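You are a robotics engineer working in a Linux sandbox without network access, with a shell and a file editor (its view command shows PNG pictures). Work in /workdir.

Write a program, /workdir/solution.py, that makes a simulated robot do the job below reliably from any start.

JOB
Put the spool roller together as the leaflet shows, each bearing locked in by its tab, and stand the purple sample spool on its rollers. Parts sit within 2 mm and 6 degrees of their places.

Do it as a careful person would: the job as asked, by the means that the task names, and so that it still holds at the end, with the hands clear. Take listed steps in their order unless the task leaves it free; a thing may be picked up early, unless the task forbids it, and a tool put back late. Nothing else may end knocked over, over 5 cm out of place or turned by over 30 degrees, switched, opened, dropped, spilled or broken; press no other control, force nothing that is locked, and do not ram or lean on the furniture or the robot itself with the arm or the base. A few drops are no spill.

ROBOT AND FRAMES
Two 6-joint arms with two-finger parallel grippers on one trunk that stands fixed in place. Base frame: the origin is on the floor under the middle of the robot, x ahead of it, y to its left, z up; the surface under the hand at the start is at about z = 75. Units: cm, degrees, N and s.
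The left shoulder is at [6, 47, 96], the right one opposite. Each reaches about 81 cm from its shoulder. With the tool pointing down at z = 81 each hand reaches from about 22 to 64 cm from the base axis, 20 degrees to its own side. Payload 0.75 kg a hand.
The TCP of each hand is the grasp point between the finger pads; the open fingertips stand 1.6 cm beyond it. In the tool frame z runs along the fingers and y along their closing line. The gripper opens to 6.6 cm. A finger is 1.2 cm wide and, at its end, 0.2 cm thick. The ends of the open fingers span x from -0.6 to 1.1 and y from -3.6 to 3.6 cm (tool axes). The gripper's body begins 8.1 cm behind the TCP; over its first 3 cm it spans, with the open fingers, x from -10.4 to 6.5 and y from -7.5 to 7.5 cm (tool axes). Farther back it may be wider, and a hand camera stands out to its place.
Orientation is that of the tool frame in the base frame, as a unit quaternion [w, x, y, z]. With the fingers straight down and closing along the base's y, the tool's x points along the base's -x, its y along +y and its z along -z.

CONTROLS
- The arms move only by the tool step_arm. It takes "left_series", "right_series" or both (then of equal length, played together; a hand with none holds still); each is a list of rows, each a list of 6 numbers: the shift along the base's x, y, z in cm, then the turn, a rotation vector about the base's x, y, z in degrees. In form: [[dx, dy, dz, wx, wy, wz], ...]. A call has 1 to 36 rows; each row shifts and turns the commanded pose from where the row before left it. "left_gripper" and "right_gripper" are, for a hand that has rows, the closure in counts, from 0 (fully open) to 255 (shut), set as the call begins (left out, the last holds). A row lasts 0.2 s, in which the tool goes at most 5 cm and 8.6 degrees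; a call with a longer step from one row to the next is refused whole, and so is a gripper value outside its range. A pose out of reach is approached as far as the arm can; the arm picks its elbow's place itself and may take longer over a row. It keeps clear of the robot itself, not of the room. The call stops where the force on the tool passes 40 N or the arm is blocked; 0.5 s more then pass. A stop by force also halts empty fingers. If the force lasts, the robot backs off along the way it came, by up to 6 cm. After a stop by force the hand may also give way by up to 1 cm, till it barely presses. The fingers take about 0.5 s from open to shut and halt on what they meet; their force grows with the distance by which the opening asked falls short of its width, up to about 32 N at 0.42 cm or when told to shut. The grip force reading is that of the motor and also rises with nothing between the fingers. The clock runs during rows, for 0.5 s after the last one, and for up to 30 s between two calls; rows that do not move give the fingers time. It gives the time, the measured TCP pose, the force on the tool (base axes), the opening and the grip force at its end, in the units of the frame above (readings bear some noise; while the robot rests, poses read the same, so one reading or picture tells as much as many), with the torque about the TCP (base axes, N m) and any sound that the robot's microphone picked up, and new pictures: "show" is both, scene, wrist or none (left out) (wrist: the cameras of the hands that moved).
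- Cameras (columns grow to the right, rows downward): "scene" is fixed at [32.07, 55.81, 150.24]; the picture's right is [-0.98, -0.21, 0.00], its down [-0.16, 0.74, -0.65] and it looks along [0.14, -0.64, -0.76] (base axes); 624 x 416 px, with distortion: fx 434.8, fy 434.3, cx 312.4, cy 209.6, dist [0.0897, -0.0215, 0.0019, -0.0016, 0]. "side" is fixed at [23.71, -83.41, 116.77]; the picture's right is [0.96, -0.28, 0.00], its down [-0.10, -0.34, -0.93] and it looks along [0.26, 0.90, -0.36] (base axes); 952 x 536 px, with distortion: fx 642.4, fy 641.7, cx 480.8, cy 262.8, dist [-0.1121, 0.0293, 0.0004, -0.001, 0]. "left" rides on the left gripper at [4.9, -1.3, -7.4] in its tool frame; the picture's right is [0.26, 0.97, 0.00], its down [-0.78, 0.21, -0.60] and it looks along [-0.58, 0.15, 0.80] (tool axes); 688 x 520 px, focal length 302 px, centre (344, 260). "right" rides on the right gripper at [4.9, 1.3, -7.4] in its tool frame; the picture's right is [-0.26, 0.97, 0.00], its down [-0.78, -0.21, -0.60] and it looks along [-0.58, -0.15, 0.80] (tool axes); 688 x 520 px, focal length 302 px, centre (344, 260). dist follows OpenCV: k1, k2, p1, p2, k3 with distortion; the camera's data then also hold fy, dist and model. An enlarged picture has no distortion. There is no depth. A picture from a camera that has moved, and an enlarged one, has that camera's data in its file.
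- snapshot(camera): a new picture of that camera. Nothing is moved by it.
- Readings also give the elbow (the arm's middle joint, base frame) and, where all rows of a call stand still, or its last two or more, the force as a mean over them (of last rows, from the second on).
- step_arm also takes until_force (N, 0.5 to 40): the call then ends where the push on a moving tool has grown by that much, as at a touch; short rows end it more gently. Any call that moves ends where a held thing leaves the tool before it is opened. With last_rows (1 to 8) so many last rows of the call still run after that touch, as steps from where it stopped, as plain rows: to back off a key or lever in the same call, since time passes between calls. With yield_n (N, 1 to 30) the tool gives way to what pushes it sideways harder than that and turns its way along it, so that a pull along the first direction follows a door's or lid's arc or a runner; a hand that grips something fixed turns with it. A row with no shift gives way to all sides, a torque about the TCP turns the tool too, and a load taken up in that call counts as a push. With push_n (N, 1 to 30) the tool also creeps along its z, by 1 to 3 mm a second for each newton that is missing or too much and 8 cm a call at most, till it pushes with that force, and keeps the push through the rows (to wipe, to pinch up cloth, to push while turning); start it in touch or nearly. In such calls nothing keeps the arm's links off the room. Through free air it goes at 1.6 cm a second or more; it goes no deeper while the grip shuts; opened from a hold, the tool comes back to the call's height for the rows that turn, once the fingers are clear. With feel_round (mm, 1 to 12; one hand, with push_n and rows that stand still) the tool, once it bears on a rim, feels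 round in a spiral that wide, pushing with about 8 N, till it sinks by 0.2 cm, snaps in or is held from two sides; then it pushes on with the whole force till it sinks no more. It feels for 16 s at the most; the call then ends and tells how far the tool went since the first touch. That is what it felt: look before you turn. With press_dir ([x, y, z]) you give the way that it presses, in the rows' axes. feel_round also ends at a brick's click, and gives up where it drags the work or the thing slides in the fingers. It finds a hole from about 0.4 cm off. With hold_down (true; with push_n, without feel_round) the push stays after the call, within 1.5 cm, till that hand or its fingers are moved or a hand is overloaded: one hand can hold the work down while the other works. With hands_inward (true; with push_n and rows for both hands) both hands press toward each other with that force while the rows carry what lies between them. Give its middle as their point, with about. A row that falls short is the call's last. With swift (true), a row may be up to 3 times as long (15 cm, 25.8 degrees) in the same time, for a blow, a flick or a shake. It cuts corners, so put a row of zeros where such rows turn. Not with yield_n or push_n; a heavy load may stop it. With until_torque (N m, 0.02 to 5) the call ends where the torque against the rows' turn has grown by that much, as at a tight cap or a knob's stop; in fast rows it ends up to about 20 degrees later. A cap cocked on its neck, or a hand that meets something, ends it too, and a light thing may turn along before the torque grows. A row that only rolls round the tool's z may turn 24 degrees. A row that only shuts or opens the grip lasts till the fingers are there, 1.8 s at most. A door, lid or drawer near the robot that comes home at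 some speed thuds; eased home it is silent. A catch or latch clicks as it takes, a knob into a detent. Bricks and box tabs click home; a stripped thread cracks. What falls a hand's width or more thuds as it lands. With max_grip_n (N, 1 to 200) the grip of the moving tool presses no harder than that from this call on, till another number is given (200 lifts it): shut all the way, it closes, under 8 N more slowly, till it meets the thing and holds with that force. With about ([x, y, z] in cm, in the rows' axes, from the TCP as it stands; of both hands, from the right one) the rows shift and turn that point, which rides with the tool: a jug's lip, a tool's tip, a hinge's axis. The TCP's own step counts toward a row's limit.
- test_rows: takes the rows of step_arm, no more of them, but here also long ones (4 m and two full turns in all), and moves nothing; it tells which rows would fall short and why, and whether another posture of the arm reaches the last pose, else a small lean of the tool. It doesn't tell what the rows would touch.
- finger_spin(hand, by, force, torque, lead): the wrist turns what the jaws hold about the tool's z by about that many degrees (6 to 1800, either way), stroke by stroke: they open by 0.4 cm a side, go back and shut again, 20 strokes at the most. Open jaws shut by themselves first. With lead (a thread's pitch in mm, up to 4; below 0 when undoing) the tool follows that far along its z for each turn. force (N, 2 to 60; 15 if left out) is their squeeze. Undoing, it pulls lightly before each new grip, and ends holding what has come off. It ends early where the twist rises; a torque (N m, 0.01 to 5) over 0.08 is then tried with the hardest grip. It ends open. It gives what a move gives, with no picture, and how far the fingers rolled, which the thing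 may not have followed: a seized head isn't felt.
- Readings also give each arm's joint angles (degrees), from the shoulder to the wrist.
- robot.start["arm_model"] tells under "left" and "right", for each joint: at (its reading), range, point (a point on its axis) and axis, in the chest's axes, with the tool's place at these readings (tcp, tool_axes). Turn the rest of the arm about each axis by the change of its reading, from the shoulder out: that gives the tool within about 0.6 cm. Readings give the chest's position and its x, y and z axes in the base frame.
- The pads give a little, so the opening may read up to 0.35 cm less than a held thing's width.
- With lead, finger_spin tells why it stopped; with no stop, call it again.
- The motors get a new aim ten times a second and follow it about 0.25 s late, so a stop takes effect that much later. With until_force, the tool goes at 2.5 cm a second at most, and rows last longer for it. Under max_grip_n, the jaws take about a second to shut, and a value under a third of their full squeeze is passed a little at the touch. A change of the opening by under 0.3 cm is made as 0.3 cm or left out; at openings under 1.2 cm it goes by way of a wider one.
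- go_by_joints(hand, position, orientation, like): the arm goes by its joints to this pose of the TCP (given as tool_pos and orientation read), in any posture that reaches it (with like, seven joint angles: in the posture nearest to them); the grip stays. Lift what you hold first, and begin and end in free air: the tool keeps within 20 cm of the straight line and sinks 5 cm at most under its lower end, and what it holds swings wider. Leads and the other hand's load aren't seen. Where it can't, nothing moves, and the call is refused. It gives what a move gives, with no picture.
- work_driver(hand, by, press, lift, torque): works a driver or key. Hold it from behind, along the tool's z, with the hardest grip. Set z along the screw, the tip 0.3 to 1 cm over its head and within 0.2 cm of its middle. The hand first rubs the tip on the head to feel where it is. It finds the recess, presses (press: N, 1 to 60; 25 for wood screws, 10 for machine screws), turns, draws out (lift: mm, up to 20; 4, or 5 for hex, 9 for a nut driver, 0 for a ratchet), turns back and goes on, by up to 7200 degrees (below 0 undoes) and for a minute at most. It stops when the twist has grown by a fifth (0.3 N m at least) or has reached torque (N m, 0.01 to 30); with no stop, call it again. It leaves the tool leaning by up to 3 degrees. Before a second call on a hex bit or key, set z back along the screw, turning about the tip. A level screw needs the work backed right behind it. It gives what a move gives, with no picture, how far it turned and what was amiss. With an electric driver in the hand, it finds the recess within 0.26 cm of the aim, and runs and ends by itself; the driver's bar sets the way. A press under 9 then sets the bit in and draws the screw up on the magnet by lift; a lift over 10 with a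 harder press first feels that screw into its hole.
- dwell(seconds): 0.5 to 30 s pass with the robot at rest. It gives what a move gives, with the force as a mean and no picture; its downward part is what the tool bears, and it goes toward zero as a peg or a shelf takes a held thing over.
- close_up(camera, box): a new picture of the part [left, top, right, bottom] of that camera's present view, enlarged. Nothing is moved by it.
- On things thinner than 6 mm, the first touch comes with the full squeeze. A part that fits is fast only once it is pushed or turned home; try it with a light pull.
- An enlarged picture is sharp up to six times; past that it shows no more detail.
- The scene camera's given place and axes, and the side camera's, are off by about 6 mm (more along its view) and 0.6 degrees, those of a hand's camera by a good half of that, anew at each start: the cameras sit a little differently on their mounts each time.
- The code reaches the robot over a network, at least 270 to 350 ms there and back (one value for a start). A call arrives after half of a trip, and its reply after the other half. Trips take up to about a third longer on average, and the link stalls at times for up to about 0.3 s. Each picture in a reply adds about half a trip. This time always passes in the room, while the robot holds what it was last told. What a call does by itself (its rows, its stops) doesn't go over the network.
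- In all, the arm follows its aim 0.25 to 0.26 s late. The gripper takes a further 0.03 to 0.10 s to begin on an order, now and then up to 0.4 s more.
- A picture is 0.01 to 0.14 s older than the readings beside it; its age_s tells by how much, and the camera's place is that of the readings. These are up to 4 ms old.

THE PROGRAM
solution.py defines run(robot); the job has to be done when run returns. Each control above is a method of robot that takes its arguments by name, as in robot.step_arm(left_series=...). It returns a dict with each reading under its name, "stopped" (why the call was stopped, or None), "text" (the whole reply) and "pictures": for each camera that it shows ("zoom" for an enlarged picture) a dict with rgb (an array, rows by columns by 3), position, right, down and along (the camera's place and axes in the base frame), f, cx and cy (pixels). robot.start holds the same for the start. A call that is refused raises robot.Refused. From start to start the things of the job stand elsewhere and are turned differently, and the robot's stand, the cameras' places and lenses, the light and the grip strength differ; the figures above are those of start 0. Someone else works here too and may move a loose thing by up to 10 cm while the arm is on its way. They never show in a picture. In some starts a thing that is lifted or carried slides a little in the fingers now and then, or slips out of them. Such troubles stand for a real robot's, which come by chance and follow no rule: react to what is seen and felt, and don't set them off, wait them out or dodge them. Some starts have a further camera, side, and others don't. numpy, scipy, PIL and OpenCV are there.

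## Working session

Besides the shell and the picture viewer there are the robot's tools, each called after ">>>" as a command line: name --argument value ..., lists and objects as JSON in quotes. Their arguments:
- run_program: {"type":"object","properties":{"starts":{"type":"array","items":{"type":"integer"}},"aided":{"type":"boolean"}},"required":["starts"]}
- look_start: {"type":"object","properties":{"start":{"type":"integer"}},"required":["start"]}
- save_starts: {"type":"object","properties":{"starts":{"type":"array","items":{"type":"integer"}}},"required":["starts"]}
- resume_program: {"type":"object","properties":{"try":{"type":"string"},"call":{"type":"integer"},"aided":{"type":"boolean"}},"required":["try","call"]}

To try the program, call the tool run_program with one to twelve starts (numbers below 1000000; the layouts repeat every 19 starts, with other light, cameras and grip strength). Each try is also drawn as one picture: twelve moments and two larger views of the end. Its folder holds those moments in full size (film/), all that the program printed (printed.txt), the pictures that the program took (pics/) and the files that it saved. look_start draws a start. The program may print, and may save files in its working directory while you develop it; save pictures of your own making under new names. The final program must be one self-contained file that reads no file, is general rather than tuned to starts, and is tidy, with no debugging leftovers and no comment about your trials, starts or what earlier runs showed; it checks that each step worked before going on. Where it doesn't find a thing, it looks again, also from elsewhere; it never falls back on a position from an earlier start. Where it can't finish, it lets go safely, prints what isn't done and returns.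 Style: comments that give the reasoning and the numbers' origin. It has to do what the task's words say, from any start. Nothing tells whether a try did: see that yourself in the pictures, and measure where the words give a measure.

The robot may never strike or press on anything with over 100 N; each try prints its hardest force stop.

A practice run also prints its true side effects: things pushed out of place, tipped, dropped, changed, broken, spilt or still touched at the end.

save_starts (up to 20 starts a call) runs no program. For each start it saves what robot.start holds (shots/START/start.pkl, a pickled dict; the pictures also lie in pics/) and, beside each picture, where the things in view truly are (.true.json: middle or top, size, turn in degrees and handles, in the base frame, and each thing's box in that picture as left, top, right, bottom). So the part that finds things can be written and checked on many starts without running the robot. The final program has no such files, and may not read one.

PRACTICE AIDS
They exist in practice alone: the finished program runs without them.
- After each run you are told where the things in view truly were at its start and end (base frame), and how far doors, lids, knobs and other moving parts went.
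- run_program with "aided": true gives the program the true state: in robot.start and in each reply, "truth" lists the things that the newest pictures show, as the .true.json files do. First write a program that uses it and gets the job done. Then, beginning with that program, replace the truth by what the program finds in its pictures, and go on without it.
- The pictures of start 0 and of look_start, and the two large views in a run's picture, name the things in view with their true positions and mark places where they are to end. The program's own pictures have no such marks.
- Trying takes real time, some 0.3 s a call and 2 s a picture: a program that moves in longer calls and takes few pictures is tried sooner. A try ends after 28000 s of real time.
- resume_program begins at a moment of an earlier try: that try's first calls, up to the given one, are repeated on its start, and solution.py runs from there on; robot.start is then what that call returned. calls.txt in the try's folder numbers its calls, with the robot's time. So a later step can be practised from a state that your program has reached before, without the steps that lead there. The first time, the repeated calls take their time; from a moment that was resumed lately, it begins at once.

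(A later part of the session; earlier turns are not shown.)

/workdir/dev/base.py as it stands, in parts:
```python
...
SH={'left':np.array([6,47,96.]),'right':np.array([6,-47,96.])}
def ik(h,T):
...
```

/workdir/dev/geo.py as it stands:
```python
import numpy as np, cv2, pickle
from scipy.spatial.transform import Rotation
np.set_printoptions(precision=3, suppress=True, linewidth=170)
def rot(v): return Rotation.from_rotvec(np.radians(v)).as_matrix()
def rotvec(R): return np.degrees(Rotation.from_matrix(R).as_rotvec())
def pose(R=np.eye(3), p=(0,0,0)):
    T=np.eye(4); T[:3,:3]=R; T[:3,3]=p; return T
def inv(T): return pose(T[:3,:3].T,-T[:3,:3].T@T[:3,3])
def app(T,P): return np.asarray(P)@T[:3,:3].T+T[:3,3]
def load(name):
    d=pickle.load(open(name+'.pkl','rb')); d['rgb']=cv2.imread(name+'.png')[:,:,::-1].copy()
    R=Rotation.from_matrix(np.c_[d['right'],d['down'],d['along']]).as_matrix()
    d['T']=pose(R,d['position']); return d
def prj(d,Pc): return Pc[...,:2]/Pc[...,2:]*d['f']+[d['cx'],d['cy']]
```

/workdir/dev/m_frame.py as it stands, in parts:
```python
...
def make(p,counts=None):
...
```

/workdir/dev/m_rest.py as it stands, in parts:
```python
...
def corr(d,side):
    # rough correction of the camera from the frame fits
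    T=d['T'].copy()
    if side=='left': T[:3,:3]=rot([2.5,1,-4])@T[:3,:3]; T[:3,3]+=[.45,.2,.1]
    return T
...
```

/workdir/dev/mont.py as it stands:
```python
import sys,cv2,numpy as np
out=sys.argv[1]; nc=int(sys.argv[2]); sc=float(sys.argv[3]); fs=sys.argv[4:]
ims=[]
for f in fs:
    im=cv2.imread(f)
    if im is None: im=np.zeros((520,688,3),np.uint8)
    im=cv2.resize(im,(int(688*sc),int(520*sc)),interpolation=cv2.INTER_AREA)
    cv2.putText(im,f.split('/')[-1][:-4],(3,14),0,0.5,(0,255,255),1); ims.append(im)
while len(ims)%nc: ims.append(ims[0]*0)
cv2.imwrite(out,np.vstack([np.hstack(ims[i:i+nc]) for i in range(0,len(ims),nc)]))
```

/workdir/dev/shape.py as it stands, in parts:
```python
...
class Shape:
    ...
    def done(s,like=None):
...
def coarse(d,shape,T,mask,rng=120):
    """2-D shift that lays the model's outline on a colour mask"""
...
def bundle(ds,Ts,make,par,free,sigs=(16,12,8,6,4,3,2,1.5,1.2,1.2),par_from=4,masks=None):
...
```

View /tmp/m.png

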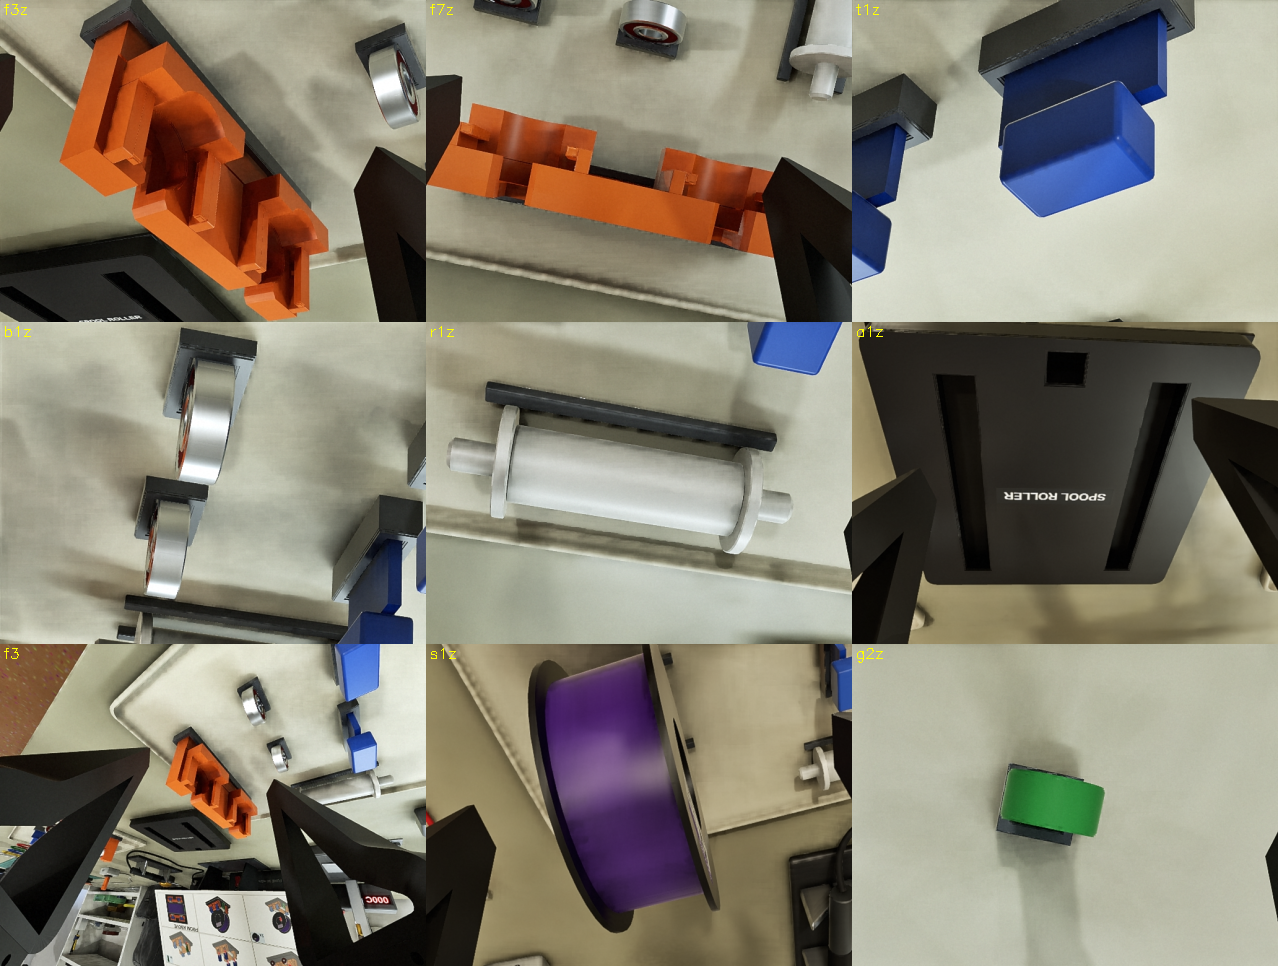

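```bash
cd /workdir/runs; python3 ../dev/mont.py /tmp/m.png 8 0.25 $(for h in left right; do for i in $(seq 0 15); do echo 006_start0/$h${i}z.png; done; done) $(for h in left right; do for i in $(seq 0 15); do echo 006_start8/$h${i}z.png; done; done); cat ../dev/a1.py | head -60; python3 -c "
import pickle
d=pickle.load(open('006_start0/left0z.pkl','rb')); print(d.keys()); print([t for t in d['read'].get('truth',[]) if 'frame' in t['name']])
"; grep -h -A0 frame ../shots/8/pics/000_scene.true.json | head -3
```

```text
from shape import *
import m_frame
exec(open('base.py').read()); exec(open('e3.py').read())
np.set_printoptions(precision=2, suppress=True, linewidth=170)
log=pickle.load(open('../runs/005_start1/log.pkl','rb'))
par=pickle.load(open('frame_fit.pkl','rb'))[1]; sh=m_frame.make(par).done()
W=pose(rot([0,0,-2]),[45.3-0.023,22.1-0.65,75.4])
import os,io,contextlib
def readT(r,h='left'):
    q=r[h+'_orientation']; return T_(Rot.from_quat([q[1],q[2],q[3],q[0]]).as_matrix(),r[h+'_tool_pos'])
q0=ik('left',log[8][0]); T=None; ix=[0,1,3,4,5,6]; e0=None
for i,(C,r) in enumerate(log):
    qc=ik('left',C); qr=ik('left',readT(r)); j=ix[i//16]
    s=f"j{j} cmd {qc[j]-q0[j]:5.2f} read {qr[j]-q0[j]:5.2f} all-err {(qr-qc)[ix]}"
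    f=f'../runs/005_start1/k{i}'
    if os.path.exists(f+'.png'):
        d=load(f); c=d['rgb'].astype(float); m=(c[...,0]>1.6*c[...,1])&(c[...,0]>60)
        Tc=d['T'].copy(); Tc[:3,:3]=rot([2.5,1,-4])@Tc[:3,:3]; Tc[:3,3]+=[.6,0,.1]
        with contextlib.redirect_stdout(io.StringIO()):
            T=bundle([d],[coarse(d,sh,inv(Tc)@W,m)],m_frame.make,par,[],sigs=(10,8,5,3,2,1.5,1.2),masks=[cv2.dilate(cv2.erode(((c.max(2)<70)&~m).astype(np.uint8),np.ones((25,25))),np.ones((33,33)))>0])[0][0]
        X=W@inv(T)@inv(d['T'])@readT(r); e=(ik('left',X)-qr)[ix]; p=X[:3,3]-readT(r)[:3,3]
        if e0 is None: e0=e; p0=p; print(e0,p0)
        s+=f' true-read {e-e0} {p-p0}'
    if i%16 not in(0,2,7,10) : print(s)
print(np.array(log[0][1]['left_joint angles'])-ik('left',readT(log[0][1])))
dict_keys(['position', 'right', 'down', 'along', 'f', 'cx', 'cy', 'age_s', 'read'])
[{'name': 'side frame', 'centre': [47.2, 10.9, 77.9], 'size': [2.5, 10.4, 5.0], 'yaw': 91.0, 'tilt': 0, 'foot_top_z': [75.4, 80.4]}, {'name': 'side frame', 'centre': [46.5, -18.5, 77.9], 'size': [2.5, 10.4, 5.0], 'yaw': -93.0, 'tilt': 0, 'foot_top_z': [75.4, 80.4]}]
{"time_s": 0.0, "things": [{"name": "roller base", "centre": [43.4, -0.5, 75.7], "size": [13.0, 13.2, 1.4], "yaw": -92.0, "tilt": 0, "foot_top_z": [75.0, 76.4], "box": [240, 228, 328, 309]}, {"name": "side frame", "centre": [34.6, 12.4, 77.9], "size": [2.5, 10.4, 5.0], "yaw": 91.0, "tilt": 0, "foot_top_z": [75.4, 80.4], "box": [337, 243, 377, 291]}, {"name": "roller", "centre": [40.7, 20.9, 76.7], "size": [8.3, 2.6, 2.6], "yaw": -89.0, "tilt": 0, "foot_top_z": [75.4, 77.9], "box": [356, 305, 392, 335]}, {"name": "small bearing", "centre": [29.5, 17.7, 76.5], "size": [0.7, 2.2, 2.2], "yaw": -89.0, "tilt": 1, "foot_top_z": [75.4, 77.6], "box": [388, 265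, 397, 275]}, {"name": "locking tab", "centre": [28.9, 22.5, 77.2], "size": [1.2, 3.0, 3.6], "yaw": -89.0, "tilt": 0, "foot_top_z": [75.4, 79.0], "box": [409, 272, 422, 288]}, {"name": "small bearing", "centre": [34.5, 17.8, 76.5], "size": [0.7, 2.2, 2.2], "yaw": -89.0, "tilt": 1, "foot_top_z": [75.4, 77.6], "box": [375, 282, 384, 293]}, {"name": "locking tab", "centre": [34.4, 22.6, 77.2], "size": [1.2, 3.0, 3.6], "yaw": -89.0, "tilt": 0, "foot_top_z": [75.4, 79.0], "box": [393, 292, 406, 308]}, {"name": "side frame", "centre": [36.8, -14.2, 77.9], "size": [2.5, 10.4, 5.0], "yaw": -90.0, "tilt": 0, "foot_top_z": [75.4, 80.4], "box": [239, 184, 279, 228]}, {"name": "roller", "centre": [43.0, -22.5, 76.7], "size": [8.3, 2.6, 2.6], "yaw": -90.0, "tilt": 0, "foot_top_z": [75.4, 77.9], "box": [201, 194, 228, 218]}, {"name": "small bearing", "centre": [31.8, -19.5, 76.5], "size": [0.7, 2.2, 2.2], "yaw": -90.0, "tilt": 1, "foot_top_z": [75.4, 77.6], "box": [254, 178, 263, 187]}, {"name": "locking tab", "centre": [31.3, -24.3, 77.2], "size": [1.2, 3.0, 3.6], "yaw": -90.0, "tilt": 0, "foot_top_z": [75.4, 79.0], "box": [239, 161, 250, 176]}, {"name": "small bearing", "centre": [39.3, -20.9, 76.5], "size": [0.7, 2.2, 2.2], "yaw": 76.0, "tilt": 4, "foot_top_z": [75.3, 77.7], "box": [226, 195, 236, 204]}, {"name": "locking tab", "centre": [33.9, -29.0, 75.9], "size": [1.2, 3.0, 3.6], "yaw": 160.0, "tilt": 79, "foot_top_z": [74.9, 76.8], "box": [215, 162, 233, 177]}, {"name": "filament guide", "centre": [34.2, 32.8, 77.7], "size": [2.0, 1.0, 4.6], "yaw": -89.0, "tilt": 0, "foot_top_z": [75.4, 80.0], "box": [440, 326, 454, 341]}, {"name": "sample spool", "centre": [36.9, -35.3, 82.0], "size": [5.0, 13.2, 13.2], "yaw": -90.0, "tilt": 1, "foot_top_z": [75.3, 88.7], "box": [159, 115, 221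, 176]}, {"name": "spool tray", "centre": [36.8, -26.5, 75.6], "size": [33.0, 20.0, 1.3], "yaw": -90.0, "tilt": 0, "foot_top_z": [75.0, 76.3], "box": [146, 133, 301, 251]}]}
```

View /tmp/m.png

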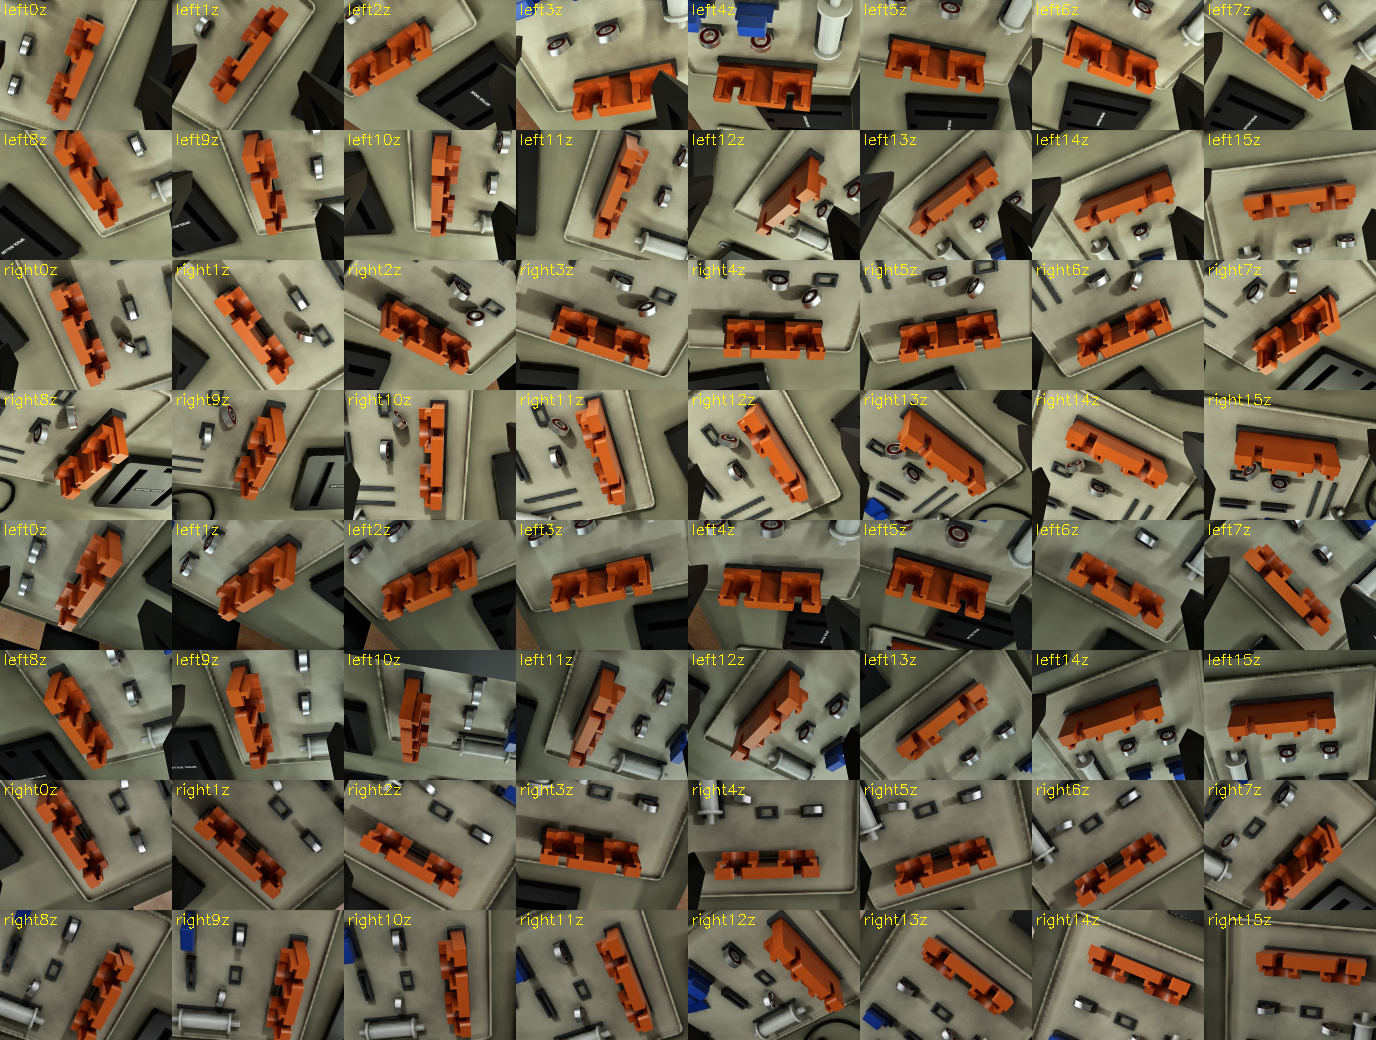

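```bash
cd /workdir/dev; cat > a2.py <<'EOF'
from shape import *
import m_frame, io, contextlib
par=pickle.load(open('frame_fit.pkl','rb'))[1]; sh=m_frame.make(par).done()
def readT(r,h):
    q=r[h+'_orientation']; return pose(Rotation.from_quat([q[1],q[2],q[3],q[0]]).as_matrix(),r[h+'_tool_pos'])
out={}
for run,h,c,yaw in (('006_start0','left',[47.2,10.9],91),('006_start0','right',[46.5,-18.5],-93),('006_start8','left',[34.6,12.4],91),('006_start8','right',[36.8,-14.2],-90)):
    W=pose(rot([0,0,yaw-90]),c+[75.4])@pose(p=[0,-.67,0]); L=[]; corr=np.eye(3)
    for i in range(16):
        d=load(f'../runs/{run}/{h}{i}z'); c=d['rgb'].astype(float); m=(c[...,0]>1.6*c[...,1])&(c[...,0]>60)
        Tc=d['T'].copy(); Tc[:3,:3]=corr@Tc[:3,:3]
        b=io.StringIO()
        with contextlib.redirect_stdout(b):
            T=bundle([d],[coarse(d,sh,inv(Tc)@W,m,160)],m_frame.make,par,[],sigs=(14,14,12,10,8,8,5,5,3,2,1.5,1.2),masks=[cv2.dilate(cv2.erode(((c.max(2)<60)&~m).astype(np.uint8),np.ones((25,25))),np.ones((33,33)))>0])[0][0]
        C=W@inv(T); corr=C[:3,:3]@d['T'][:3,:3].T
        print(run,h,i,b.getvalue().split('\n')[0],C[:3,3]-d['T'][:3,3],rotvec(corr),d['read'][h+'_joint angles'])
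        L.append((T,readT(d['read'],h),d['T'],d['read'][h+'_joint angles'],eval(b.getvalue().split('\n')[0][9:])[0]))
    out[run,h]=W,L
pickle.dump(out,open('cal.pkl','wb'))
EOF
time python3 a2.py | cut -c5-170
```

```text
start0 left 0 rms,frac [[0.46, 0.99]] [-0.427 -0.965  0.825] [-1.054 -3.31  -1.803] [40.4, 41.2, 0.0, 52.6, -8.2, 82.3, -129.1]
start0 left 1 rms,frac [[0.53, 0.99]] [-0.824 -1.219  0.693] [-1.78  -2.327 -3.302] [51.5, 38.6, 0.0, 72.1, -28.8, 68.4, -92.0]
start0 left 2 rms,frac [[0.43, 0.95]] [ 0.656 -0.834  3.793] [-2.511 -9.738 -0.339] [23.5, 59.9, 0.0, 19.7, 13.2, 110.0, -110.6]
start0 left 3 rms,frac [[0.86, 0.87]] [-1.476  2.092 -3.407] [-4.544  0.03  -0.795] [28.4, 38.8, 0.0, 62.1, 10.7, 82.1, -95.7]
start0 left 4 rms,frac [[0.47, 0.99]] [-0.057  0.374 -0.138] [ 1.806 -3.116  0.183] [2.5, 31.9, 0.0, 80.4, 33.9, 82.1, -112.5]
start0 left 5 rms,frac [[0.42, 0.93]] [-0.312  0.013  0.232] [ 0.023 -4.107 -0.63 ] [24.3, 18.9, 0.0, 90.9, 16.0, 67.5, -71.8]
start0 left 6 rms,frac [[0.37, 0.97]] [-0.474 -0.026  0.171] [-0.681 -4.16  -0.959] [31.6, 18.7, 0.0, 97.0, 13.9, 54.7, -50.1]
start0 left 7 rms,frac [[0.4, 0.96]] [-0.666 -0.29   0.135] [-1.201 -3.929 -1.522] [39.3, 26.4, 0.0, 83.9, 3.0, 66.7, -19.9]
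start0 left 8 rms,frac [[0.42, 0.98]] [-0.784 -0.456  0.117] [-1.268 -3.954 -1.257] [43.8, 15.1, 0.0, 82.7, 1.2, 82.2, 1.6]
start0 left 9 rms,frac [[0.47, 0.98]] [-1.033 -0.425  0.088] [-1.561 -3.965 -1.821] [45.1, 24.8, 0.0, 86.2, -1.7, 62.0, 19.7]
start0 left 10 rms,frac [[0.47, 0.98]] [-1.2   -0.539  0.133] [-1.744 -3.787 -2.081] [48.7, 26.1, 0.0, 84.8, -5.7, 62.3, 41.0]
start0 left 11 rms,frac [[0.53, 0.97]] [-1.154 -0.464  0.197] [-2.106 -3.86  -0.635] [48.9, 36.3, 0.0, 45.2, 3.6, 101.1, 55.3]
start0 left 12 rms,frac [[0.91, 0.62]] [-3.343 -1.733 -3.834] [  3.63  -11.967  -3.992] [57.6, 36.3, 0.0, 75.4, -23.3, 65.7, 88.2]
start0 left 13 rms,frac [[0.63, 0.9]] [-1.176 -1.327  0.014] [ 1.085 -4.231 -1.116] [41.4, 46.2, 0.0, 53.3, 7.6, 82.2, 78.3]
start0 left 14 rms,frac [[0.5, 0.96]] [-1.288 -1.076  0.273] [-0.538 -4.375 -1.356] [43.6, 47.3, 0.0, 49.6, 2.6, 83.1, 97.3]
start0 left 15 rms,frac [[0.52, 0.88]] [-0.928 -0.032  0.517] [-1.854 -4.098  0.267] [33.0, 42.8, 0.0, 48.0, 21.9, 85.8, 102.5]
start0 right 0 rms,frac [[0.4, 0.98]] [-0.035  0.245  0.425] [-1.057 -1.253  1.584] [32.2, 29.0, 0.0, 65.4, -7.2, 80.7, -136.8]
start0 right 1 rms,frac [[0.36, 0.98]] [-0.027  0.22   0.414] [-1.17  -1.043  1.588] [35.2, 23.0, 0.0, 66.1, -14.2, 86.0, -118.8]
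start0 right 2 rms,frac [[0.34, 0.99]] [ 0.033 -0.022  0.238] [-0.922 -1.032  1.194] [14.6, 45.6, 0.0, 35.0, 9.8, 107.8, -121.2]
start0 right 3 rms,frac [[0.42, 0.99]] [-0.005  0.029  0.328] [-1.19  -0.922  1.504] [22.5, 25.3, 0.0, 64.4, -0.5, 92.7, -99.8]
start0 right 4 rms,frac [[0.38, 0.99]] [-0.08  -0.073  0.262] [-1.312 -0.89   1.529] [11.9, 18.4, 0.0, 79.1, 11.0, 86.0, -95.5]
start0 right 5 rms,frac [[0.36, 0.99]] [-0.274 -0.101  0.249] [-1.226 -1.084  1.603] [22.2, 13.3, 0.0, 89.7, 5.4, 77.3, -69.1]
start0 right 6 rms,frac [[0.35, 1.0]] [-0.338 -0.021  0.231] [-1.138 -0.975  1.678] [31.1, 14.6, 0.0, 86.3, -0.9, 82.7, -42.8]
start0 right 7 rms,frac [[0.38, 0.99]] [-0.45  -0.15   0.088] [-1.348 -1.104  1.593] [22.4, -10.2, 0.0, 120.3, 12.2, 58.3, -41.4]
start0 right 8 rms,frac [[0.38, 0.98]] [-0.527 -0.082 -0.094] [-1.513 -1.31   1.579] [31.6, -26.8, 0.0, 147.1, 12.3, 30.8, -19.8]
start0 right 9 rms,frac [[0.38, 0.99]] [-0.617  0.09  -0.039] [-1.259 -1.244  1.82 ] [51.3, -15.8, 0.0, 131.2, -12.8, 45.3, 32.5]
start0 right 10 rms,frac [[0.38, 0.99]] [-0.615  0.34   0.006] [-0.925 -0.941  1.548] [36.9, 32.1, 0.0, 64.7, 5.9, 94.6, 26.2]
start0 right 11 rms,frac [[0.49, 0.98]] [-0.571  0.258  0.065] [-0.561 -0.849  1.529] [46.5, 18.8, 0.0, 74.8, 1.1, 87.9, 52.1]
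start0 right 12 rms,frac [[0.55, 0.99]] [-0.45   0.208  0.132] [-0.094 -0.64   1.523] [38.1, 30.7, 0.0, 71.3, 6.3, 82.3, 58.6]
start0 right 13 rms,frac [[0.4, 0.98]] [-0.487  0.442  0.003] [-0.581 -0.793  1.697] [50.2, 30.5, 0.0, 72.4, -8.8, 78.2, 89.4]
start0 right 14 rms,frac [[0.58, 0.97]] [-0.467  0.016  0.169] [ 0.763 -1.171  1.554] [35.0, 33.7, 0.0, 66.6, 10.4, 80.7, 87.5]
start0 right 15 rms,frac [[0.75, 0.93]] [-0.564 -0.844  0.942] [ 3.401 -1.472  1.541] [46.6, 46.6, 0.0, 41.0, -6.3, 96.3, 115.6]
start8 left 0 rms,frac [[0.41, 0.98]] [-0.047  0.102 -0.479] [-1.049  1.02   1.738] [39.0, 35.2, 0.0, 72.8, 8.6, 82.1, -132.7]
start8 left 1 rms,frac [[0.4, 0.98]] [-0.017 -0.023 -0.459] [-1.405  0.778  1.137] [21.9, 47.0, 0.0, 41.8, 17.2, 108.6, -129.3]
start8 left 2 rms,frac [[0.41, 0.98]] [-0.053  0.007 -0.464] [-1.339  0.772  1.643] [30.1, 21.6, 0.0, 81.9, 9.7, 82.5, -109.7]
start8 left 3 rms,frac [[0.36, 0.98]] [-0.02  -0.031 -0.529] [-1.406  0.857  1.513] [30.4, 10.5, 0.0, 88.8, 6.1, 83.6, -92.5]
start8 left 4 rms,frac [[0.38, 0.96]] [ 0.018 -0.054 -0.363] [-1.037  0.91   2.193] [34.8, 16.3, 0.0, 109.6, 22.3, 51.6, -85.1]
start8 left 5 rms,frac [[0.4, 0.99]] [ 0.019 -0.124 -0.396] [-1.319  0.658  2.385] [24.0, 0.3, 0.0, 128.2, 34.2, 47.7, -89.0]
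start8 left 6 rms,frac [[0.42, 0.98]] [-0.093  0.076 -0.48 ] [-0.946  0.776  1.845] [51.7, 19.6, 0.0, 89.3, -2.6, 81.5, -21.9]
start8 left 7 rms,frac [[0.39, 1.0]] [ 0.009  0.341 -0.362] [-1.079  0.762  1.582] [52.4, 45.9, 0.0, 58.6, -1.6, 104.0, -5.6]
start8 left 8 rms,frac [[0.39, 0.99]] [ 0.03   0.011 -0.43 ] [-1.241  1.13   2.001] [59.1, -7.7, 0.0, 124.6, -3.7, 50.6, 18.7]
start8 left 9 rms,frac [[0.43, 0.98]] [ 0.097  0.028 -0.355] [-0.94   0.986  2.072] [60.4, 5.9, 0.0, 114.5, -6.9, 51.7, 38.0]
start8 left 10 rms,frac [[0.53, 0.98]] [ 0.389  0.283 -0.427] [-0.319  1.353  1.921] [100.7, 3.0, 0.0, 123.5, -41.1, 61.1, 112.8]
start8 left 11 rms,frac [[0.54, 0.99]] [ 0.185  0.416 -0.205] [-1.399  1.347  1.724] [74.2, 12.1, 0.0, 99.9, -16.4, 66.2, 86.2]
start8 left 12 rms,frac [[0.4, 1.0]] [ 0.223  0.324 -0.293] [-1.086  1.142  1.837] [69.6, 21.9, 0.0, 93.2, -17.0, 66.3, 97.6]
start8 left 13 rms,frac [[0.43, 0.99]] [ 0.06   0.31  -0.065] [-1.518  0.953  1.523] [44.0, 23.5, 0.0, 72.5, 20.1, 87.2, 81.0]
start8 left 14 rms,frac [[0.37, 0.99]] [ 0.134  0.303 -0.275] [-1.19   1.035  1.721] [59.1, 29.3, 0.0, 78.9, -5.0, 73.6, 114.4]
start8 left 15 rms,frac [[0.38, 0.98]] [ 0.067  0.234 -0.272] [-0.946  1.018  0.868] [60.1, 42.6, 0.0, 36.4, -2.8, 103.1, 129.2]
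start8 right 0 rms,frac [[0.41, 0.98]] [ 0.258 -1.1   -0.421] [-0.107  3.961 -2.75 ] [37.3, 24.6, 0.0, 65.3, -3.4, 89.8, -132.2]
start8 right 1 rms,frac [[0.43, 0.97]] [ 0.469 -1.223 -0.415] [-0.691  3.751 -3.823] [48.2, 16.7, 0.0, 87.2, -14.1, 75.3, -102.7]
start8 right 2 rms,frac [[0.46, 0.98]] [ 0.362 -1.183 -0.187] [-1.044  2.841 -4.159] [57.0, 16.0, 0.0, 82.4, -23.0, 88.8, -79.7]
start8 right 3 rms,frac [[0.47, 0.99]] [ 0.191 -0.689 -0.166] [-0.301  4.383 -2.811] [35.0, 12.5, 0.0, 88.0, -0.1, 81.7, -86.6]
start8 right 4 rms,frac [[0.51, 0.97]] [ 0.315 -0.851  0.183] [-1.569  2.869 -3.85 ] [56.0, 26.5, 0.0, 74.3, -16.9, 96.2, -49.4]
start8 right 5 rms,frac [[0.46, 0.99]] [ 0.15  -0.671  0.159] [-1.188  3.522 -3.436] [47.6, 15.8, 0.0, 86.8, -6.0, 87.1, -42.1]
start8 right 6 rms,frac [[0.5, 0.97]] [ 0.344 -0.626  0.371] [-1.55   3.438 -2.862] [50.8, 19.5, 0.0, 69.9, -5.7, 106.8, -24.1]
start8 right 7 rms,frac [[0.48, 0.98]] [ 0.074 -0.384  0.028] [-0.287  4.468 -3.08 ] [44.8, -16.2, 0.0, 122.4, 3.7, 63.5, -15.1]
start8 right 8 rms,frac [[0.41, 0.99]] [ 0.384 -0.422  0.345] [-1.388  4.067 -2.882] [52.4, -1.1, 0.0, 99.7, 0.9, 82.8, 10.2]
start8 right 9 rms,frac [[0.46, 0.96]] [ 0.601 -0.524  0.186] [-1.752  3.76  -3.51 ] [65.8, -10.4, 0.0, 113.6, -6.8, 69.0, 41.4]
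start8 right 10 rms,frac [[0.49, 0.98]] [ 0.675 -0.469  0.107] [-1.829  3.607 -3.401] [61.9, 4.0, 0.0, 101.0, -3.7, 72.4, 52.4]
start8 right 11 rms,frac [[0.5, 0.97]] [ 0.796 -0.602  0.307] [-1.373  4.044 -2.882] [56.4, 14.4, 0.0, 86.0, 2.3, 80.8, 61.6]
start8 right 12 rms,frac [[0.71, 0.89]] [ 1.404 -1.451  1.114] [ 0.287  3.796 -4.443] [76.5, 19.6, 0.0, 82.5, -16.9, 81.1, 101.1]
start8 right 13 rms,frac [[0.49, 0.99]] [ 0.852 -0.731  0.382] [-0.498  4.623 -1.308] [39.7, 25.9, 0.0, 68.9, 20.8, 90.3, 77.6]
start8 right 14 rms,frac [[0.5, 0.98]] [ 0.958 -0.568  0.219] [-0.237  5.02  -0.832] [32.9, 23.9, 0.0, 70.3, 27.8, 88.7, 85.9]
start8 right 15 rms,frac [[0.57, 0.98]] [ 0.729 -0.952  0.094] [-0.056  4.517 -1.296] [40.5, 21.5, 0.0, 68.4, 17.9, 85.1, 110.2]
real	1m16.186s
user	1m45.118s
sys	0m3.409s
```

```bash
cd /workdir/dev; cat > a3.py <<'EOF'
from geo import *
from scipy.optimize import least_squares
import base as B
np.set_printoptions(precision=2, suppress=True, linewidth=170)
out=pickle.load(open('cal.pkl','rb'))
def fk(h,q,e=np.zeros(6)):
    s=1 if h=='right' else -1
    A=rot([0,0,s*q[0]]); Bm=A@rot([0,q[1]+q[2],0]); R=Bm@rot([0,0,s*q[3]])@rot([0,q[4],0])@rot([0,0,s*q[5]])
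    El=B.SH[h]+A@rot([0,q[1]+11.31,0])@[0,0,30.594]; Wp=El+Bm@[0,0,30.]
    T=pose(R,Wp+20*R[:,2])
    ax=[s*np.array([0,0,1.]),A[:,1],A[:,1],s*Bm[:,2],(Bm@rot([0,0,s*q[3]]))[:,1],s*R[:,2]]
    pt=[B.SH[h],B.SH[h],El,Wp,Wp,Wp]
    ms=[(1,0.8,(B.SH[h]+El)/2),(2,0.55,(El+Wp)/2),(4,0.12,Wp+4*R[:,2]),(5,0.65,Wp+10*R[:,2]-0.8*R[:,0])]
    tq=np.array([sum(np.cross(c-pt[j],[0,0,-9.81*m])@ax[j] for k,m,c in ms if k>=j) for j in range(6)])/100
    return T,tq
bad={('006_start0','left'):[2,3,12,13,15],('006_start0','right'):[14,15,12],('006_start8','left'):[10,11],('006_start8','right'):[12,15]}
for mode in ('off','off+flex','off+flex+base'):
  print(mode)
  for (run,h),(W,L) in out.items():
    L=[l for i,l in enumerate(L) if i not in bad[run,h]]
    Q=[B.ik(h,l[1])[[0,1,3,4,5,6]] for l in L]; TQ=[fk(h,q)[1] for q in Q]
    def res(x,full=False):
        r=[]
        for (T,Tr,C,_,_),q,tq in zip(L,Q,TQ):
            Tt=fk(h,q+x[:6]+x[6:12]*tq)[0]; Tt=pose(rot(x[24:27]),x[27:30]+B.SH[h])@pose(p=-B.SH[h])@Tt
            Cc=Tt@inv(Tr)@C@pose(rot(x[12:15]),x[15:18])
            F=Cc@T@pose(p=[0,.6,3]); Wf=W@pose(rot(x[18:21]),x[21:24])@pose(p=[0,.6,3])
            r.append(np.r_[(F[:3,3]-Wf[:3,3])/.03,rotvec(F[:3,:3]@Wf[:3,:3].T)/.15])
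        if full: return np.array(r)*np.repeat([.3,.15],3)
        sg=np.r_[[2]*6,[1 if 'flex' in mode else 1e-4]*6,[.35]*3,.2,.2,.3,.4,.4,.5,.05,.05,.03,[1 if 'base' in mode else 1e-4]*3,[.5 if 'base' in mode else 1e-4]*3]
        return np.r_[np.ravel(r),x/sg]
    s=least_squares(res,np.zeros(30),loss='soft_l1',f_scale=2); x=s.x
    r=res(x,True); print(run,h,'rms mm/deg',r.std(0),'off',x[:6],'flex',x[6:12],'mount',x[12:18],'W',x[18:24],'base',x[24:30])
print(np.array(TQ).round(2))
EOF
time python3 a3.py
```

```text
off
006_start0 left rms mm/deg [0.17 0.2  0.26 0.22 0.13 0.08] off [ 1.02  0.24 -0.01 -1.66 -3.64 -0.22] flex [-0.  0. -0.  0. -0.  0.] mount [-0.31 -0.07 -0.1   0.13  0.11 -0.67] W [ 0.03  0.2  -0.12  0.82 -0.18 -0.  ] base [ 0.  0. -0. -0.  0.  0.]
006_start0 right rms mm/deg [0.18 0.13 0.25 0.1  0.09 0.05] off [ 0.47  0.1   0.03 -0.99 -0.35 -1.05] flex [-0.  0. -0. -0. -0. -0.] mount [ 0.19 -0.07 -0.13  0.09 -0.11 -0.39] W [-0.21 -0.31  0.13 -0.06 -0.04 -0.01] base [ 0. -0.  0. -0. -0.  0.]
006_start8 left rms mm/deg [0.15 0.16 0.2  0.17 0.09 0.06] off [-0.62 -0.27  0.39  1.61 -0.38  0.74] flex [ 0.  0. -0. -0. -0.  0.] mount [-0.09 -0.06 -0.1   0.12 -0.22  0.39] W [ 0.01  0.    0.16  0.01 -0.01 -0.01] base [-0. -0.  0. -0.  0.  0.]
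006_start8 right rms mm/deg [0.21 0.25 0.37 0.14 0.15 0.07] off [-1.52 -0.11 -0.29  2.15  3.6   1.94] flex [ 0. -0.  0.  0. -0. -0.] mount [ 0.11 -0.05  0.01  0.1  -0.13  0.27] W [ 0.05  0.38 -0.82  0.31  0.21  0.02] base [ 0.  0. -0.  0.  0. -0.]
off+flex
006_start0 left rms mm/deg [0.3  0.38 0.21 0.23 0.14 0.12] off [ 1.25 -0.52 -0.08 -1.57 -3.52 -0.1 ] flex [-0.    0.08  0.17  0.82  0.04  0.02] mount [-0.31 -0.08 -0.1   0.11  0.12 -0.73] W [ 0.16  0.48 -0.23  0.38 -0.16 -0.01] base [ 0.  0. -0. -0.  0.  0.]
006_start0 right rms mm/deg [0.17 0.11 0.23 0.1  0.09 0.04] off [ 0.47 -0.01  0.67 -0.98 -0.37 -1.04] flex [ 0.    0.01 -0.18 -0.09 -0.05 -0.  ] mount [ 0.22 -0.08 -0.14  0.09 -0.08 -0.42] W [-0.18 -0.34  0.12 -0.02 -0.01 -0.  ] base [-0. -0.  0. -0. -0.  0.]
006_start8 left rms mm/deg [0.18 0.13 0.2  0.15 0.09 0.06] off [-0.62 -0.27  0.55  1.6  -0.37  0.73] flex [ 0.    0.01 -0.06 -0.21 -0.07  0.  ] mount [-0.05 -0.06 -0.1   0.12 -0.19  0.35] W [ 0.06  0.04  0.14 -0.   -0.   -0.  ] base [-0. -0.  0.  0.  0.  0.]
006_start8 right rms mm/deg [0.26 0.25 0.26 0.16 0.15 0.07] off [-1.58  1.07 -0.76  2.14  3.58  2.11] flex [-0.   -0.12 -0.02 -0.61 -0.54 -0.01] mount [ 0.02 -0.    0.05  0.09 -0.1   0.2 ] W [ 0.03  0.43 -1.04  0.07  0.05  0.01] base [ 0. -0. -0.  0.  0. -0.]
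off+flex+base
006_start0 left rms mm/deg [0.09 0.11 0.16 0.22 0.12 0.07] off [ 0.86  0.21 -0.02 -1.66 -3.69 -0.2 ] flex [-0.   -0.01 -0.04  0.07  0.13  0.02] mount [-0.36 -0.09 -0.1   0.14 -0.01 -0.51] W [-0.03  0.06 -0.17  0.01 -0.   -0.  ] base [ 0.15  0.08 -0.21 -0.91  0.29  0.17]
006_start0 right rms mm/deg [0.17 0.11 0.22 0.1  0.09 0.04] off [ 0.35  0.04  0.59 -0.98 -0.39 -1.04] flex [-0.    0.01 -0.17 -0.12  0.01 -0.01] mount [ 0.2  -0.08 -0.13  0.09 -0.1  -0.39] W [-0.03 -0.08  0.09 -0.    0.    0.  ] base [-0.2  -0.2   0.09 -0.15  0.05 -0.03]
006_start8 left rms mm/deg [0.17 0.13 0.2  0.15 0.09 0.06] off [-0.41 -0.08  0.48  1.61 -0.39  0.73] flex [ 0.    0.   -0.04 -0.09 -0.07  0.  ] mount [-0.04 -0.06 -0.1   0.12 -0.19  0.36] W [ 0.03  0.01  0.04 -0.   -0.   -0.  ] base [-0.12 -0.12  0.1   0.05  0.07  0.01]
006_start8 right rms mm/deg [0.21 0.23 0.24 0.12 0.13 0.08] off [-0.77 -0.06  0.2   2.11  3.74  2.02] flex [-0.   -0.03 -0.16 -0.36 -0.61 -0.03] mount [ 0.06 -0.04  0.02  0.1  -0.02  0.02] W [ 0.09  0.11 -0.33  0.01 -0.    0.  ] base [ 0.02  0.3  -0.19  0.75 -0.01 -0.23]
[[ 0.    6.07  3.05  0.   -0.03  0.  ]
 [ 0.    5.41  2.99  0.11 -0.01  0.  ]
 [ 0.    5.33  2.97  0.22 -0.08  0.  ]
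 [ 0.    5.08  3.   -0.05 -0.02  0.  ]
 [ 0.    6.01  2.86  0.16 -0.17  0.  ]
 [ 0.    5.26  2.93  0.04 -0.08  0.  ]
 [ 0.    5.57  2.93  0.05 -0.14  0.  ]
 [ 0.    2.67  3.13 -0.05  0.17  0.  ]
 [ 0.    3.98  3.07 -0.    0.03  0.  ]
 [ 0.    3.2   3.13  0.1   0.13  0.  ]
 [ 0.    4.39  3.03  0.08  0.06 -0.  ]
 [ 0.    5.27  3.03  0.02  0.01 -0.  ]
 [ 0.    6.13  3.02 -0.19 -0.05 -0.  ]
 [ 0.    6.02  3.04 -0.27 -0.03 -0.  ]]
real	0m39.846s
user	0m39.507s
sys	0m0.084s
```

```bash
cd /workdir
python3 - <<'EOF'
import json,glob,numpy as np,pickle
allt={}
for s in range(19):
    th=[]
    for f in sorted(glob.glob(f'shots/{s}/pics/*.true.json')):
        for t in json.load(open(f))['things']:
            if not any(t['name']==u['name'] and t['centre']==u['centre'] for u in th): th.append(t)
    allt[s]=th
    g=lambda n:sorted([(t['centre'][0],t['centre'][1],t['yaw'],t['tilt']) for t in th if t['name']==n],key=lambda c:-c[1])
    print(s,'B',g('roller base')[0][:3],'F',[f[:3] for f in g('side frame')],'S',[f[:3] for f in g('sample spool')],len(th))
pickle.dump(allt,open('dev/truth.pkl','wb'))
print({t['name'] for s in allt for t in allt[s]})
st=pickle.load(open('shots/3/start.pkl','rb')); print({k:v for k,v in st['pictures']['left'].items() if k!='rgb'}); print(st['arm_model']['left'])
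EOF
cat runs/006_start0/calls.txt | head -8 | cut -c1-200
```

```text
0 B (52.6, -4.0, -78.0) F [(47.2, 10.9, 91.0), (46.5, -18.5, -93.0)] S [(45.5, -39.6, -93.0)] 16
1 B (55.2, 6.9, 79.0) F [(45.3, 22.1, 88.0), (46.4, -9.5, -86.0)] S [(47.9, -30.6, -86.0)] 16
2 B (62.9, -7.7, -74.0) F [(49.7, 8.3, 90.0), (52.9, -23.8, -93.0)] S [(52.1, -44.9, -93.0)] 16
3 B (36.0, -3.9, -88.0) F [(32.6, 10.0, 94.0), (31.8, -19.2, -90.0)] S [(31.9, -40.3, -90.0)] 16
4 B (45.2, -7.2, 81.0) F [(45.9, 6.6, 93.0), (48.1, -25.0, -93.0)] S [(47.0, -46.1, -93.0)] 16
5 B (41.5, -13.9, -107.0) F [(43.7, 0.8, 89.0), (41.0, -29.1, -87.0)] S [(42.1, -50.2, -87.0)] 16
6 B (52.9, -3.5, 178.0) F [(46.8, 10.2, 89.0), (46.8, -19.2, -90.0)] S [(46.9, -40.3, -90.0)] 16
7 B (50.1, -4.6, 72.0) F [(51.7, 10.5, 95.0), (51.8, -19.2, -90.0)] S [(51.9, -40.3, -90.0)] 16
8 B (43.4, -0.5, -92.0) F [(34.6, 12.4, 91.0), (36.8, -14.2, -90.0)] S [(36.9, -35.3, -90.0)] 16
9 B (35.3, -0.3, -85.0) F [(32.7, 12.9, 88.0), (32.0, -15.2, -91.0)] S [(31.7, -36.3, -91.0)] 16
10 B (52.9, -7.8, 165.0) F [(48.6, 7.3, 90.0), (46.8, -24.2, -90.0)] S [(46.7, -46.3, -86.0)] 16
11 B (55.5, 5.1, -163.0) F [(45.4, 19.0, 90.0), (46.8, -9.2, -90.0)] S [(46.9, -30.3, -90.0)] 16
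12 B (35.7, -11.0, -100.0) F [(30.8, 4.5, 91.0), (33.1, -25.0, -93.0)] S [(32.2, -46.2, -93.0)] 16
13 B (51.1, 0.0, -95.0) F [(47.4, 14.3, 89.0), (47.5, -14.4, -91.0)] S [(47.2, -38.9, 88.0)] 16
14 B (47.7, -10.5, -87.0) F [(46.3, 6.7, 85.0), (47.0, -23.4, -89.0)] S [(47.5, -44.5, -89.0)] 16
15 B (42.5, -10.0, -90.0) F [(35.5, 3.7, 83.0), (36.1, -23.8, -87.0)] S [(37.3, -44.9, -87.0)] 16
16 B (55.9, -4.4, -86.0) F [(48.3, 9.0, 95.0), (47.3, -19.0, -89.0)] S [(47.8, -40.2, -89.0)] 16
17 B (35.5, -9.6, -169.0) F [(37.3, 5.9, 96.0), (38.2, -25.0, -91.0)] S [(37.8, -46.2, -91.0)] 16
18 B (39.0, 0.0, -92.0) F [(33.1, 14.8, 96.0), (32.0, -14.8, -89.0)] S [(32.5, -35.9, -89.0)] 16
{'roller tray', 'roller base', 'filament guide', 'small bearing', 'locking tab', 'sample spool', 'spool tray', 'roller', 'side frame'}
{'position': array([ 23.61,   3.78, 112.41]), 'right': array([-0.2488,  0.9683,  0.0236]), 'down': array([0.7839, 0.1869, 0.5921]), 'along': array([ 0.569 ,  0.1658, -0.8055]), 'f': 302.3, 'cx': 344.0, 'cy': 260.0, 'age_s': 0.133}
{'at': [61.79, 25.35, 0.01, 56.23, 0.03, 99.81, 61.42], 'range': [[-175.0, 175.0], [-104.0, 70.0], [0.0, 0.0], [2.0, 178.0], [-175.0, 175.0], [-105.0, 126.0], [-175.0, 175.0]], 'point': [[6.0, 47.0, -4.81], [6.0, 47.0, 0.0], [6.0, 47.0, 0.0], [14.61, 30.94, 24.56], [23.96, 13.5, 27.49], [28.64, 4.79, 28.96], [28.52, 5.01, 18.49]], 'axis': [[0.0, 0.0, -1.0], [0.8813, 0.4726, 0.0], [0.0, 0.0, 0.0], [0.8813, 0.4726, 0.0], [-0.4675, 0.8717, -0.1465], [0.8813, 0.4726, -0.0005], [0.0118, -0.021, 0.9997]], 'slides': [False, False, False, False, False, False, False], 'tcp': [28.41, 5.21, 8.99], 'tool_axes': [[-0.9999, 0.0057, 0.0112], [0.0059, 0.9998, 0.0209], [-0.011, 0.021, -0.9997]]}
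1 2.1 s step_arm
2 7.8 s step_arm
3 8.1 s close_up
4 10.2 s step_arm
5 10.5 s close_up
6 13.2 s step_arm
7 13.5 s close_up
8 15.5 s step_arm
```

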